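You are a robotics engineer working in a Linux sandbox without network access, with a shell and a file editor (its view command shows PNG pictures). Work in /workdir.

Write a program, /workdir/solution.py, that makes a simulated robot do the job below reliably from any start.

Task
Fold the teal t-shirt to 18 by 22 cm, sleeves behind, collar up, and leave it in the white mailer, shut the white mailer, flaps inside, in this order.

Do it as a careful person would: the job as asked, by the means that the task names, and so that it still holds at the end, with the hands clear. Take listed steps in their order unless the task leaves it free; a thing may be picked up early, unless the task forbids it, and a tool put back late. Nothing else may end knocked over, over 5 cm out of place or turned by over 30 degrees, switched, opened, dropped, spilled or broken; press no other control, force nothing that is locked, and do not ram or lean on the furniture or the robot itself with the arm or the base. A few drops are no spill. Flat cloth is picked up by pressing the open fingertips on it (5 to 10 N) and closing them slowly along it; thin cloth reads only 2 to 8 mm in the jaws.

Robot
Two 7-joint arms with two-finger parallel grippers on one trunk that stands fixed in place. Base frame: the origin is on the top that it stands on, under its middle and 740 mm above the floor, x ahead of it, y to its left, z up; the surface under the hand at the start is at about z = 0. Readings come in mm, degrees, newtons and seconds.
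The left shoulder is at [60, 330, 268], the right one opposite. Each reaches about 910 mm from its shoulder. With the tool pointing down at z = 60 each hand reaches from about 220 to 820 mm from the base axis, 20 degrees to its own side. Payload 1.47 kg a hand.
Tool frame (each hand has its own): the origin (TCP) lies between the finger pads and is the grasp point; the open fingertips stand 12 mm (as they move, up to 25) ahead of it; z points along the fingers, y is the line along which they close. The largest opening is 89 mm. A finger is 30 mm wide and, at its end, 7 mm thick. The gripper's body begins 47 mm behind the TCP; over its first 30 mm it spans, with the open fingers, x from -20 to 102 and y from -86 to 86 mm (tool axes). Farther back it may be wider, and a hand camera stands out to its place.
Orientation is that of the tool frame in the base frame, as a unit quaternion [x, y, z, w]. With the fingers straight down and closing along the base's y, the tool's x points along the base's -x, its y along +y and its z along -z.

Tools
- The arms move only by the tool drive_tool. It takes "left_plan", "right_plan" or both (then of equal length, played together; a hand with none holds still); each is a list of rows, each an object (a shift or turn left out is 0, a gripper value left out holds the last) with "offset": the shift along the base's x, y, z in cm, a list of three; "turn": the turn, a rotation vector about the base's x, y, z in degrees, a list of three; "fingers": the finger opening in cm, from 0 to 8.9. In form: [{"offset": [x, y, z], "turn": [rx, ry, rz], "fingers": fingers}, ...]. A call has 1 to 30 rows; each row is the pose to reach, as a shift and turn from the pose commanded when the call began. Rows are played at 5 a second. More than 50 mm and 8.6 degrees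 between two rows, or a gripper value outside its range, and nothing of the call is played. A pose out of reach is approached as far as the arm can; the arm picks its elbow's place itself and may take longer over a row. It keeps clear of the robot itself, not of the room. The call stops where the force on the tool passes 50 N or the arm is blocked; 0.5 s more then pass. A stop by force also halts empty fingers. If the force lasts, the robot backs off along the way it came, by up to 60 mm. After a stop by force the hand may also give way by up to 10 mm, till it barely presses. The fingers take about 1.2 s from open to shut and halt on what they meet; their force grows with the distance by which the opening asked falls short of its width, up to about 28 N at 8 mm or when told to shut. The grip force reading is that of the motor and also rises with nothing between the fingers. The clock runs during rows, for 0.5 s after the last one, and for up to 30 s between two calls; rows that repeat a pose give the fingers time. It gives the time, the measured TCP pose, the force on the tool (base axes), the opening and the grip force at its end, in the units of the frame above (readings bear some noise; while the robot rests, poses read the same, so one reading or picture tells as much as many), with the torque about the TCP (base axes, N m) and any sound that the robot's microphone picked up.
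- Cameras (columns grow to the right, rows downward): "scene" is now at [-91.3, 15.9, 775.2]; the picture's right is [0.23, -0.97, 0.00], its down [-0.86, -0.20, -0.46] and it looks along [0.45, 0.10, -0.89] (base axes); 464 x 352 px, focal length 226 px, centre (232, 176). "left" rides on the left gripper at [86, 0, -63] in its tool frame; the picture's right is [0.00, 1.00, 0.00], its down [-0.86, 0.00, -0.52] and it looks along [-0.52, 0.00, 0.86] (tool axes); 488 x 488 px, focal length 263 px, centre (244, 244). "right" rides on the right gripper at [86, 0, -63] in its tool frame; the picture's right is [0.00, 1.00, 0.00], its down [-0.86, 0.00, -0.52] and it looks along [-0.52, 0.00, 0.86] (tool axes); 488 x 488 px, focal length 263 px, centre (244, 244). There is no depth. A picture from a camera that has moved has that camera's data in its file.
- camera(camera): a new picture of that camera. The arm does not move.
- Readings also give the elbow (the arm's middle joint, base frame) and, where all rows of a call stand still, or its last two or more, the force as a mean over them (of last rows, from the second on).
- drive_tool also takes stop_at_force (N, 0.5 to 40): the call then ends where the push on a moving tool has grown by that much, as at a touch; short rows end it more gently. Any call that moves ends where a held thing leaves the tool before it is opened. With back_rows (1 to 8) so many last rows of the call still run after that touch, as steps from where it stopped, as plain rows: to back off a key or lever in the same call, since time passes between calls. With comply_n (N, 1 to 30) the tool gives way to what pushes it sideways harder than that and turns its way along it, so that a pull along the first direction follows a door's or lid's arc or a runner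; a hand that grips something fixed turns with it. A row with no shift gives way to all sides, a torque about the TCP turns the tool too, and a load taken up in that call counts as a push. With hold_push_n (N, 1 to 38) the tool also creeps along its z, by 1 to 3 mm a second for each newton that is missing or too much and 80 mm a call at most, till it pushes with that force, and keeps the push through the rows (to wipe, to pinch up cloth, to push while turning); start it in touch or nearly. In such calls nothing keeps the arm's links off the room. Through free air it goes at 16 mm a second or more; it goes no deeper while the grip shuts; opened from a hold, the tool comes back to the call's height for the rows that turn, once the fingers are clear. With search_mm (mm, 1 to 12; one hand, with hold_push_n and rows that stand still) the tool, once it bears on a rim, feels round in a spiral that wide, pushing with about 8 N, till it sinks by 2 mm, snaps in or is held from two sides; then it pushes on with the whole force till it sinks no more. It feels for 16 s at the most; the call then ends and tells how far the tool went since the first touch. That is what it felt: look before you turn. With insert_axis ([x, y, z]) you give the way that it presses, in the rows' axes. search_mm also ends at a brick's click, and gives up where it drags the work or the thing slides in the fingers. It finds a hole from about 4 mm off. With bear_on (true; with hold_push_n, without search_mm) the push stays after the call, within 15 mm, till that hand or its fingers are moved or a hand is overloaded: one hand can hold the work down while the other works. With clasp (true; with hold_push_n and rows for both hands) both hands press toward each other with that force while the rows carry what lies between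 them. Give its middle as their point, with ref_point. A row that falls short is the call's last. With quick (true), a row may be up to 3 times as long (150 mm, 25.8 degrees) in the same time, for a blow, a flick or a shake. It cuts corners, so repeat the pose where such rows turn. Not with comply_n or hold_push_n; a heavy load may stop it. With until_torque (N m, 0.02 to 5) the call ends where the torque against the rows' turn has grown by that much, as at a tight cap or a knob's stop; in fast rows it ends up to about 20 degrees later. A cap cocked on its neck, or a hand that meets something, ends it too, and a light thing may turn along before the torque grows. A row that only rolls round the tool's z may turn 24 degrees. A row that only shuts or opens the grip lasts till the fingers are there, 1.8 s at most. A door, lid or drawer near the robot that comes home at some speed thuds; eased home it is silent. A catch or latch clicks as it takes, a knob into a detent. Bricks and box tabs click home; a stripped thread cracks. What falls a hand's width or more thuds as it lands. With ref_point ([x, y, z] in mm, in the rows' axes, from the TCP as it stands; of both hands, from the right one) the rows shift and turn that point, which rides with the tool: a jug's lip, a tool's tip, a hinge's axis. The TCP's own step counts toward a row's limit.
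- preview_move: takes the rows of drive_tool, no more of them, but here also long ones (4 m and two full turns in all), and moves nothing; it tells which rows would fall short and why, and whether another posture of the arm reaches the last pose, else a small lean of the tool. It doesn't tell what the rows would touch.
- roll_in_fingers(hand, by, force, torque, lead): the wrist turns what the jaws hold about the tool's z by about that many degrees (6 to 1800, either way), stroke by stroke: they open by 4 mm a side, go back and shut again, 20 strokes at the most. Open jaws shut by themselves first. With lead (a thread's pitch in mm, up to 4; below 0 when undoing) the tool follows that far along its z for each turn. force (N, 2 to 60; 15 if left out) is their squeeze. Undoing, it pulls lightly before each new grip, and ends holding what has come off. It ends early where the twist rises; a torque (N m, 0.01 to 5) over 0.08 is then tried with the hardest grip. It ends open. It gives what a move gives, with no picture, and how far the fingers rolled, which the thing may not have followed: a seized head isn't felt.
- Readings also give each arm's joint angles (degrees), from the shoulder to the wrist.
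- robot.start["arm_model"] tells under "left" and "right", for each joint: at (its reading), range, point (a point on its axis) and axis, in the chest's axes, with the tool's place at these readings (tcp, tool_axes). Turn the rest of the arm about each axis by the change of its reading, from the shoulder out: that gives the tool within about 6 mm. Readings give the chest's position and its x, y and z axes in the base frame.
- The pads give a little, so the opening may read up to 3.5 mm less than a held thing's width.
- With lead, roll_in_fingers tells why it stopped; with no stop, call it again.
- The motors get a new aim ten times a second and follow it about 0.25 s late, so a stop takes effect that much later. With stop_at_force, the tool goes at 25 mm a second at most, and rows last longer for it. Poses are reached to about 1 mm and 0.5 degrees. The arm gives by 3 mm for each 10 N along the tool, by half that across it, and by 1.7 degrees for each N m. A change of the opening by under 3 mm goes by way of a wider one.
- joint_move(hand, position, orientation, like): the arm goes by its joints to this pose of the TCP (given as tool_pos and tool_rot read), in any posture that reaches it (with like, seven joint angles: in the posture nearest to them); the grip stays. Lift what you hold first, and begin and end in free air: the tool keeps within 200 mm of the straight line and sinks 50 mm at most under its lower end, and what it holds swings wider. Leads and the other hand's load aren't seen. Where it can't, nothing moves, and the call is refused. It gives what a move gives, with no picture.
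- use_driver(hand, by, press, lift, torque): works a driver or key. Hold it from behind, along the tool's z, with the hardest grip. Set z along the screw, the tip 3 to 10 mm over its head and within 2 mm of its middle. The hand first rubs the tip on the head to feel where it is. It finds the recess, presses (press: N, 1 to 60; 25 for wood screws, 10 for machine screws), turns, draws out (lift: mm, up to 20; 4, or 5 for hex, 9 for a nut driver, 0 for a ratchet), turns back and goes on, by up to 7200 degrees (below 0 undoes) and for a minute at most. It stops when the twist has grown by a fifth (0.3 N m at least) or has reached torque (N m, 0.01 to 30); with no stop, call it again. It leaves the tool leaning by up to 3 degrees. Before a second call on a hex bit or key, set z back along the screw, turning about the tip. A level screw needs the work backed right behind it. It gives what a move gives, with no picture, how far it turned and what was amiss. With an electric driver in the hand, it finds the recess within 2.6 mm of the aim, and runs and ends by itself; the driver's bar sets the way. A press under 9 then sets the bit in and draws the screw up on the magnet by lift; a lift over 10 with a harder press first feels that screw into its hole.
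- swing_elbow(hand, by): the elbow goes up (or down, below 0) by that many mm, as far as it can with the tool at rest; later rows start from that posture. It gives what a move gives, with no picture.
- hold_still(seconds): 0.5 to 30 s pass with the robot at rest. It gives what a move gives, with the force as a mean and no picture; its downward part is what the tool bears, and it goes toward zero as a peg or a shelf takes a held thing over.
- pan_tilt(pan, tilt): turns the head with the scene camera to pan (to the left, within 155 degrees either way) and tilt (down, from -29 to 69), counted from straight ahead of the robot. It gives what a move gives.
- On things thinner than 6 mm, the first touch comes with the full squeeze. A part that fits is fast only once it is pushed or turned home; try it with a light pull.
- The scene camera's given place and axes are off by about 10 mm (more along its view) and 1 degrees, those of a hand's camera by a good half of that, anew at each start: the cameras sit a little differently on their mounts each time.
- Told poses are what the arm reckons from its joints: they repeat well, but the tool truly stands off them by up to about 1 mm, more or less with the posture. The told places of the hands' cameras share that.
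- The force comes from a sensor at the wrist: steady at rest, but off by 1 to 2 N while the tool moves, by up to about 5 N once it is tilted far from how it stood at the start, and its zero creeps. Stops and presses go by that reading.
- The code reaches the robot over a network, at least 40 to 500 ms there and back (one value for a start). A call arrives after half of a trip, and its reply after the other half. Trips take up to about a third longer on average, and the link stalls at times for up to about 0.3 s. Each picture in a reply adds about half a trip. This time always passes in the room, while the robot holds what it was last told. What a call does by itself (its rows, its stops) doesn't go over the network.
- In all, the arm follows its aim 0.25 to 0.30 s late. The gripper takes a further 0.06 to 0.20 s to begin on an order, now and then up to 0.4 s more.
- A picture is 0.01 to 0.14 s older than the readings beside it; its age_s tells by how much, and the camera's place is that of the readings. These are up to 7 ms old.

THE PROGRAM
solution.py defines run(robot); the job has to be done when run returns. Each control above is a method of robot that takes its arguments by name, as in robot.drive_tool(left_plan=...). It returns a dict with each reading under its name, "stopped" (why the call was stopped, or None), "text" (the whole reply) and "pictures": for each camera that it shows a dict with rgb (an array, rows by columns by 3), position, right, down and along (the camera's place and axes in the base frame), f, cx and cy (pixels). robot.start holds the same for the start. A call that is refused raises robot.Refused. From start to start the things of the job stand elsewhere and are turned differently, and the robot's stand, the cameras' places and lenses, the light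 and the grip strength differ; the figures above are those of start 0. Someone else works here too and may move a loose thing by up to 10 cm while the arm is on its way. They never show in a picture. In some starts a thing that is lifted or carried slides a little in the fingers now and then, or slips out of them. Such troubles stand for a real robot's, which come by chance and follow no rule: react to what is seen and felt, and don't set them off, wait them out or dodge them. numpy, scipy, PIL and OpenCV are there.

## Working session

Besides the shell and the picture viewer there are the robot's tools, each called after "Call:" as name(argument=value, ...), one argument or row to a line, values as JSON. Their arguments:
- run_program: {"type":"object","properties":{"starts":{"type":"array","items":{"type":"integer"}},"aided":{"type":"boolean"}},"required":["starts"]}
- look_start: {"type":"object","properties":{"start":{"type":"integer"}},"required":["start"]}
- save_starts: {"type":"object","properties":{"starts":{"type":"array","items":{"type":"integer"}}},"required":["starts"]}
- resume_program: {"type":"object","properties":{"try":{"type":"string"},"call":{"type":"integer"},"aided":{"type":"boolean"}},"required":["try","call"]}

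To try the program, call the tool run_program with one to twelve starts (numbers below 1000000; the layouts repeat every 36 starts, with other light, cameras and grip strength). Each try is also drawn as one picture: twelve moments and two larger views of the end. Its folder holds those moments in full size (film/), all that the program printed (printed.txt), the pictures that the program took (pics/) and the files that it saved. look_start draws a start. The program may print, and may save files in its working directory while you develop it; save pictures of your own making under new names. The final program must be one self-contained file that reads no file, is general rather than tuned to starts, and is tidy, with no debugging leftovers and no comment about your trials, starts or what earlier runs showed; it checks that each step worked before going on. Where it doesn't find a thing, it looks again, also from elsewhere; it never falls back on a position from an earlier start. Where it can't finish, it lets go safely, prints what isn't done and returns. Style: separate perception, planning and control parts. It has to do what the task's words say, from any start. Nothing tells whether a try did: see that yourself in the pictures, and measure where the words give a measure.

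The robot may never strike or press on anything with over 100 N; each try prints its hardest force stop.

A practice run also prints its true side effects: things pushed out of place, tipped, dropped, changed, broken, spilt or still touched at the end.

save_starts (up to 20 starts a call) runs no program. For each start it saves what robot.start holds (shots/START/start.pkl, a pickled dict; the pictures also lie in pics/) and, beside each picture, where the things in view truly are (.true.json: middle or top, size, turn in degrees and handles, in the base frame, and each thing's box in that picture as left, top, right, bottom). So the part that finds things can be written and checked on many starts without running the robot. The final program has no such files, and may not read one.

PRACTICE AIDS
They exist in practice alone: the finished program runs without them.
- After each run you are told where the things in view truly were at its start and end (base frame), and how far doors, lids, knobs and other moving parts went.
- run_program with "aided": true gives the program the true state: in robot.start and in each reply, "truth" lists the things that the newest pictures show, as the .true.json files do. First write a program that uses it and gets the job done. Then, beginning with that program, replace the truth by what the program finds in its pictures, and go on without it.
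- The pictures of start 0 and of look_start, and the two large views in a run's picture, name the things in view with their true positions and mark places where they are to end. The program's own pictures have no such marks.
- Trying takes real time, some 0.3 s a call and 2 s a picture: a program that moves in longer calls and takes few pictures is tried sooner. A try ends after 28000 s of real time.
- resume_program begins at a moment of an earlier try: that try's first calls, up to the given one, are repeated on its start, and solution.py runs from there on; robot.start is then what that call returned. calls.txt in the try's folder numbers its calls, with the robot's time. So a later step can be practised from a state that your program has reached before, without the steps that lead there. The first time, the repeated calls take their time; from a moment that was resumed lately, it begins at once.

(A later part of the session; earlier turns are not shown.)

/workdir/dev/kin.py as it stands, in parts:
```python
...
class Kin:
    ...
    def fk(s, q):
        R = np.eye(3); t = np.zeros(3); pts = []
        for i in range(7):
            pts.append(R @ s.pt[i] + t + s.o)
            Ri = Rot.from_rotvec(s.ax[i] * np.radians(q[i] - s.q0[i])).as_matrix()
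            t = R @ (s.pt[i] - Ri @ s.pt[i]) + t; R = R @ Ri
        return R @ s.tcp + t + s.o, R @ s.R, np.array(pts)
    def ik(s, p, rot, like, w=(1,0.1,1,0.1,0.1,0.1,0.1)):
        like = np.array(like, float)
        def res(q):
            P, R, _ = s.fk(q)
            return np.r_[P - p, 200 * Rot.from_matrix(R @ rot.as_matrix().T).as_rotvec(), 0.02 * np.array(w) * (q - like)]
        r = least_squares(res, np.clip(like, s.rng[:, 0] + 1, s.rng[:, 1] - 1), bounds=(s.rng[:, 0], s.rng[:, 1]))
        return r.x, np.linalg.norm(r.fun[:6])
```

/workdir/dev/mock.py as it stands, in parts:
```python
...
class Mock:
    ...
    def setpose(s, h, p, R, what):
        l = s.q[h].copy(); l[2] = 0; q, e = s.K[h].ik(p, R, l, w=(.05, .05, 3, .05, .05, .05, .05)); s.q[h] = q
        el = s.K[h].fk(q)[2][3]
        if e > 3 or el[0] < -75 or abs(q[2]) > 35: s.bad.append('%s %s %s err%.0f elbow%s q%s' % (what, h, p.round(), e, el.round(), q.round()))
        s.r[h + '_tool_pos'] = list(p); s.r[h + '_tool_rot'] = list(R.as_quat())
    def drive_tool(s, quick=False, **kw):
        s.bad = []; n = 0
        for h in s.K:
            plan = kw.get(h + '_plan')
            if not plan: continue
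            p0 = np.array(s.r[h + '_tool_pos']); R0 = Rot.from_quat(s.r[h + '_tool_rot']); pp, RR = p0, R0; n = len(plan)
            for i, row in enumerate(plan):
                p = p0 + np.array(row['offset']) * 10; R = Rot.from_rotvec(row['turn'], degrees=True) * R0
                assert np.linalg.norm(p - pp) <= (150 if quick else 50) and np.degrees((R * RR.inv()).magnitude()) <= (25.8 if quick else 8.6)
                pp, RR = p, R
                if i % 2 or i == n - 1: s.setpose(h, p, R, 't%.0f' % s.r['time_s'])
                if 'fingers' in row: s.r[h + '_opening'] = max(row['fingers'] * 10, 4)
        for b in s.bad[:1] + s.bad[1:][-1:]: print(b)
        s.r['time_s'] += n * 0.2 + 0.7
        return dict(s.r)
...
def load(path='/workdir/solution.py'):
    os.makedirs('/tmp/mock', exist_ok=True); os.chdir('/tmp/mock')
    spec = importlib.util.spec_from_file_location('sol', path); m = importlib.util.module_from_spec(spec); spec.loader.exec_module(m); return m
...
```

View /workdir/pics/m.png

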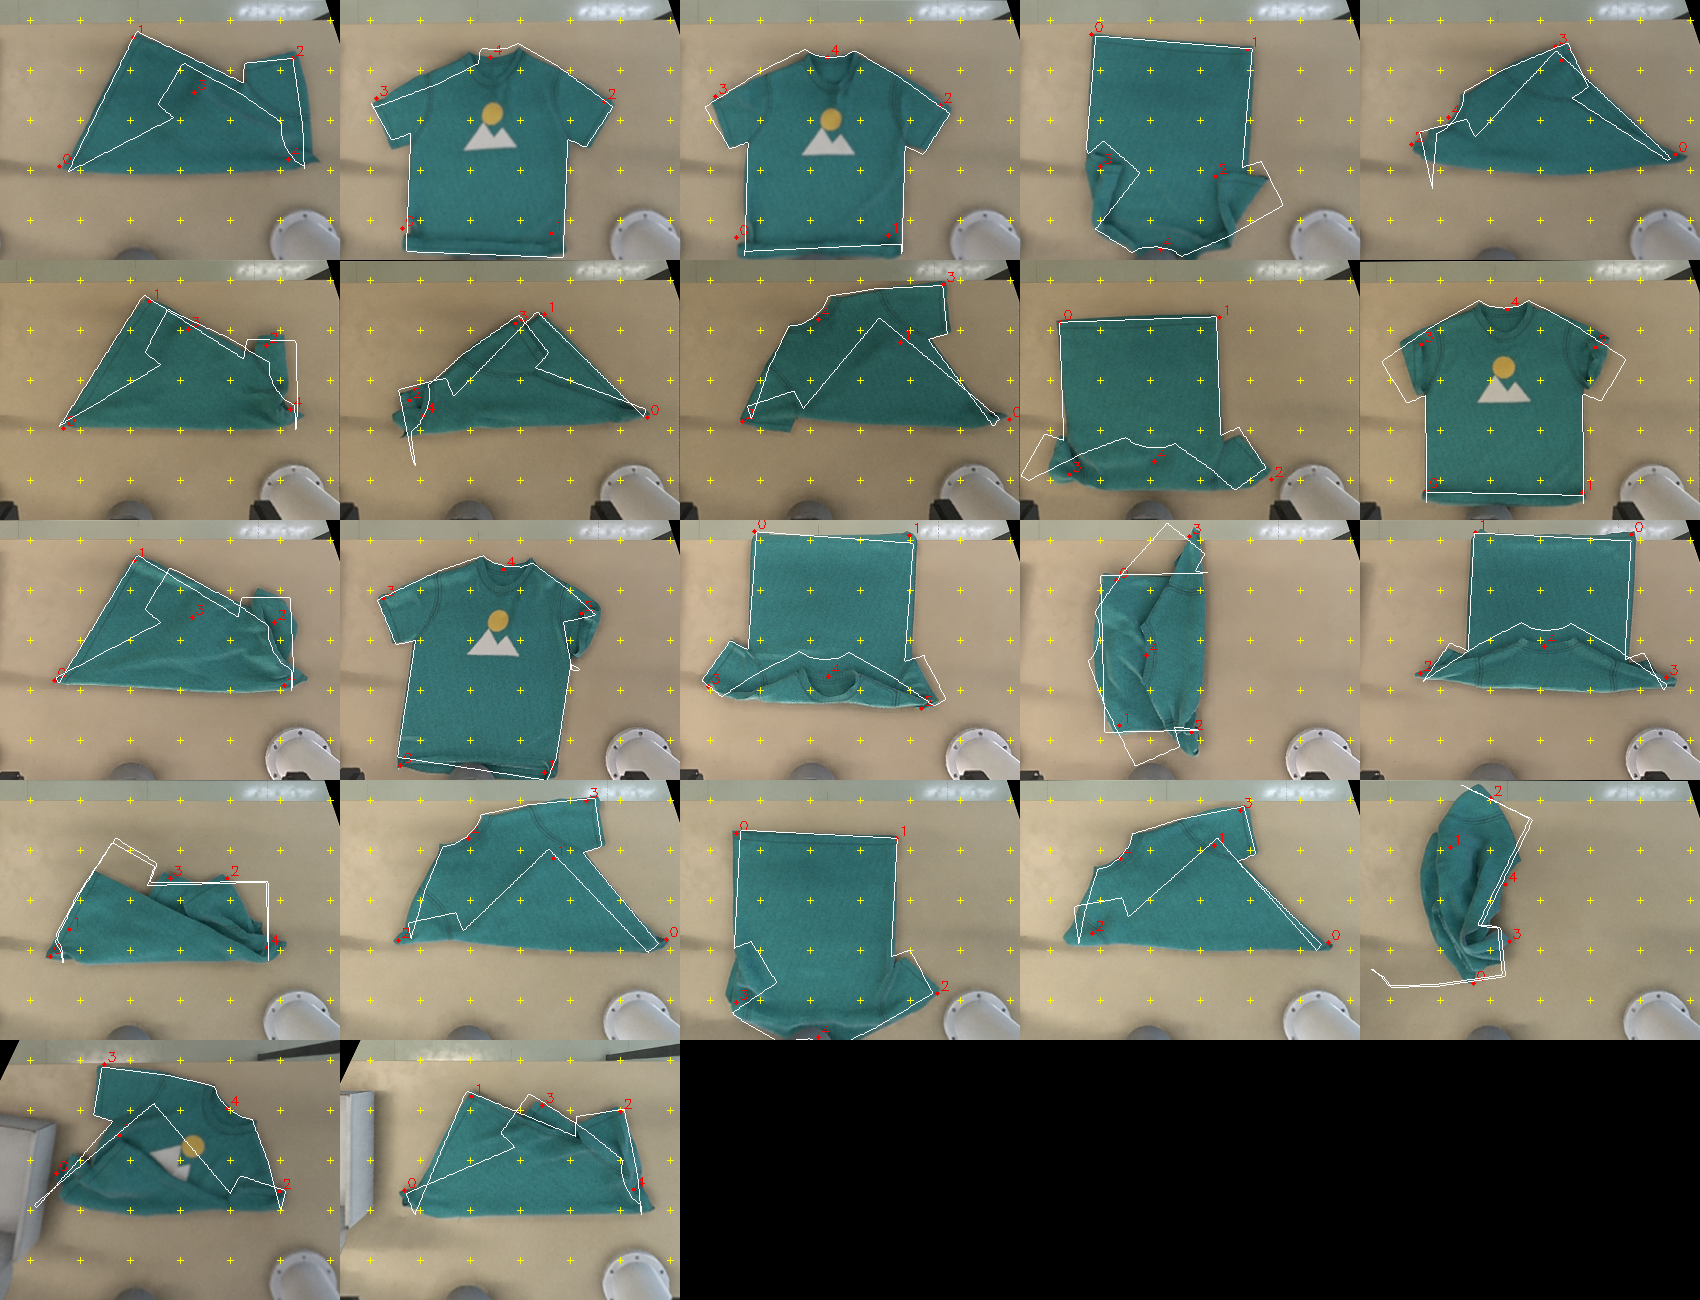

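```bash
cd /workdir && cat >> dev/kin.py <<'E'
    def jac(s, q):
        R = np.eye(3); t = np.zeros(3); pts = []; axs = []
        for i in range(7):
            pts.append(R @ s.pt[i] + t + s.o); axs.append(R @ s.ax[i])
            Ri = Rot.from_rotvec(s.ax[i] * np.radians(q[i] - s.q0[i])).as_matrix()
            t = R @ (s.pt[i] - Ri @ s.pt[i]) + t; R = R @ Ri
        P = R @ s.tcp + t + s.o; axs = np.array(axs)
        return P, R @ s.R, np.vstack([np.cross(axs, P - np.array(pts)).T / 1000, axs.T])
    def track(s, p, rot, q, home=None, gain=0.0, n=6):
        q = np.array(q, float)
        for it in range(n):
            P, R, J = s.jac(q)
            e = np.r_[(p - P) / 1000, Rot.from_matrix(rot.as_matrix() @ R.T).as_rotvec()]
            free = np.ones(7)
            for _ in range(3):
                Jf = J * free; Ji = Jf.T @ np.linalg.inv(Jf @ Jf.T + 1e-5 * np.eye(6)); dq = np.degrees(Ji @ e)
                if home is not None and it == 0: dq += free * ((np.eye(7) - Ji @ Jf) @ (gain * (home - q)))
                hit = ((q + dq < s.rng[:, 0]) | (q + dq > s.rng[:, 1])) & (free > 0)
                if not hit.any(): break
                free[hit] = 0
            q = np.clip(q + dq * min(1, 15 / max(np.abs(dq).max(), 1e-9)), s.rng[:, 0], s.rng[:, 1])
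        P, R, _ = s.jac(q)
        return q, np.linalg.norm(np.r_[p - P, 200 * Rot.from_matrix(rot.as_matrix() @ R.T).as_rotvec()])
E
python3 - <<'E'
s=open('/workdir/dev/mock.py').read()
s=s.replace("l = s.q[h].copy(); l[2] = 0; q, e = s.K[h].ik(p, R, l, w=(.05, .05, 3, .05, .05, .05, .05)); s.q[h] = q",
"q, e = s.K[h].ik(p, R, s.q[h], w=(1, .05, 1, .05, .05, .05, .05)) if what == 'jm' else s.K[h].track(p, R, s.q[h]); s.q[h] = q; s.r[h + '_joint angles'] = list(q); s.r[h + '_elbow'] = list(s.K[h].fk(q)[2][3])")
s=s.replace("el[0] < -75 or abs(q[2]) > 35","el[0] < -75")
s=s.replace("if i % 2 or i == n - 1: s.setpose","s.setpose")
open('/workdir/dev/mock.py','w').write(s)
E
cp runs/014_start0/solution.py /tmp/sol14.py; cp solution.py /tmp/keep.py; cp /tmp/sol14.py solution.py
python3 dev/mock.py 0 runs/014_start0/p{02,03,04,05,06,07,08,09,10,11,12}*.pkl | head -5
python3 - <<'E'
import pickle,numpy as np
a=pickle.load(open('/tmp/mock/rec.pkl','rb')); b=pickle.load(open('/workdir/runs/014_start0/rec.pkl','rb'))
j=0
for r in b[2:48:2]:
    c=[k for k in range(j,len(a)) if np.linalg.norm(np.subtract(a[k]['right_tool_pos'],r['right_tool_pos']))+np.linalg.norm(np.subtract(a[k]['left_tool_pos'],r['left_tool_pos']))<60]
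    if not c: continue
    j=c[0]; m=a[j]
    print('%3.0f'%r['time_s'],*['%s real %s mock %s'%(h[0],np.round(r[h+'_joint angles'][:3]),np.round(m[h+'_joint angles'][:3])) for h in ('left','right')])
E
```

```text
jm right [ 40. -23.   0. 114.   0.  88.  40.] []
jm left [  0. -20.   0. 105.   0.  95.  90.] []
t17 right [ 229. -123.  224.] err0 elbow[ -81. -413.  517.] q[ 38. -42.  22. 152.  -1.  70.  92.]
t17 right [ 201. -172.  117.] err0 elbow[ -91. -401.  514.] q[ 35. -42.  33. 168.   4.  59. 115.]
t42 left [269. 158. 166.] err0 elbow[-76. 375. 529.] q[ 24. -39.  16. 160.  11.  58.  98.]
 15 l real [-3. -5. 10.] mock [ 3. -5.  3.] r real [ 26. -23.  11.] mock [ 40. -23.   0.]
 24 l real [ -0. -26.  11.] mock [  6. -25.   6.] r real [ 29. -28.  21.] mock [ 43. -26.  11.]
 35 l real [ -0. -26.  11.] mock [  6. -25.   6.] r real [ 26. -21.  42.] mock [ 23. -21.  46.]
 45 l real [ 9. 13. 49.] mock [15. 12. 43.] r real [ -2. -22. -25.] mock [ -6. -22. -20.]
 54 l real [33. 22. 27.] mock [36. 22. 23.] r real [ -2. -22. -25.] mock [ -6. -22. -20.]
 60 l real [  9. -15.  16.] mock [ 10. -17.  13.] r real [ 14. -24. -11.] mock [  7. -24.  -9.]
 71 l real [ 13. -25.   0.] mock [ 15. -25.  -1.] r real [ 40. -27.  14.] mock [ 34. -27.  18.]
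 82 l real [ 46. -10.  10.] mock [48. -9.  7.] r real [33. 24.  5.] mock [26. 24. 12.]
 89 l real [ 50.  -8. -15.] mock [ 54.  -8. -19.] r real [ 18. -13.   5.] mock [  9. -13.  12.]
103 l real [  9. -26.   3.] mock [ 14. -25.  -1.] r real [ 48. -26.   8.] mock [ 40. -26.  13.]
111 l real [ 53. -22.  48.] mock [ 34. -34.  72.] r real [ 54. -25.  52.] mock [ 37. -39.  74.]
118 l real [27. -8.  4.] mock [ 6. -8. 22.] r real [ 29. -13.  -3.] mock [ 12. -13.  10.]
129 l real [ 32. -26. -15.] mock [ 15. -25.  -1.] r real [ 59. -25.  -0.] mock [ 43. -26.  12.]
137 l real [37. 14.  3.] mock [22. 15. 18.] r real [36.  8. -6.] mock [21.  9.  9.]
143 l real [31. -3.  6.] mock [16.  0. 23.] r real [35. -9. -4.] mock [20. -7. 11.]
153 l real [ 38. -27. -20.] mock [ 23. -26.  -8.] r real [ 64. -26.  -4.] mock [ 49. -26.   7.]
164 l real [ 38. -27. -20.] mock [ 23. -26.  -8.] r real [ 56.  37. -10.] mock [47. 37.  1.]
176 l real [45.  9.  9.] mock [32. 10. 23.] r real [ 49. -60. -69.] mock [ 40. -46. -65.]
182 l real [43. 17.  8.] mock [31. 18. 20.] r real [ 49. -60. -69.] mock [ 40. -46. -65.]
189 l real [ 31. -15.  -2.] mock [ 15. -17.   9.] r real [ 75. -44. -44.] mock [ 62. -38. -41.]
199 l real [ 32. -26. -15.] mock [ 19. -25.  -5.] r real [ 98. -30. -27.] mock [ 78. -26. -14.]
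```

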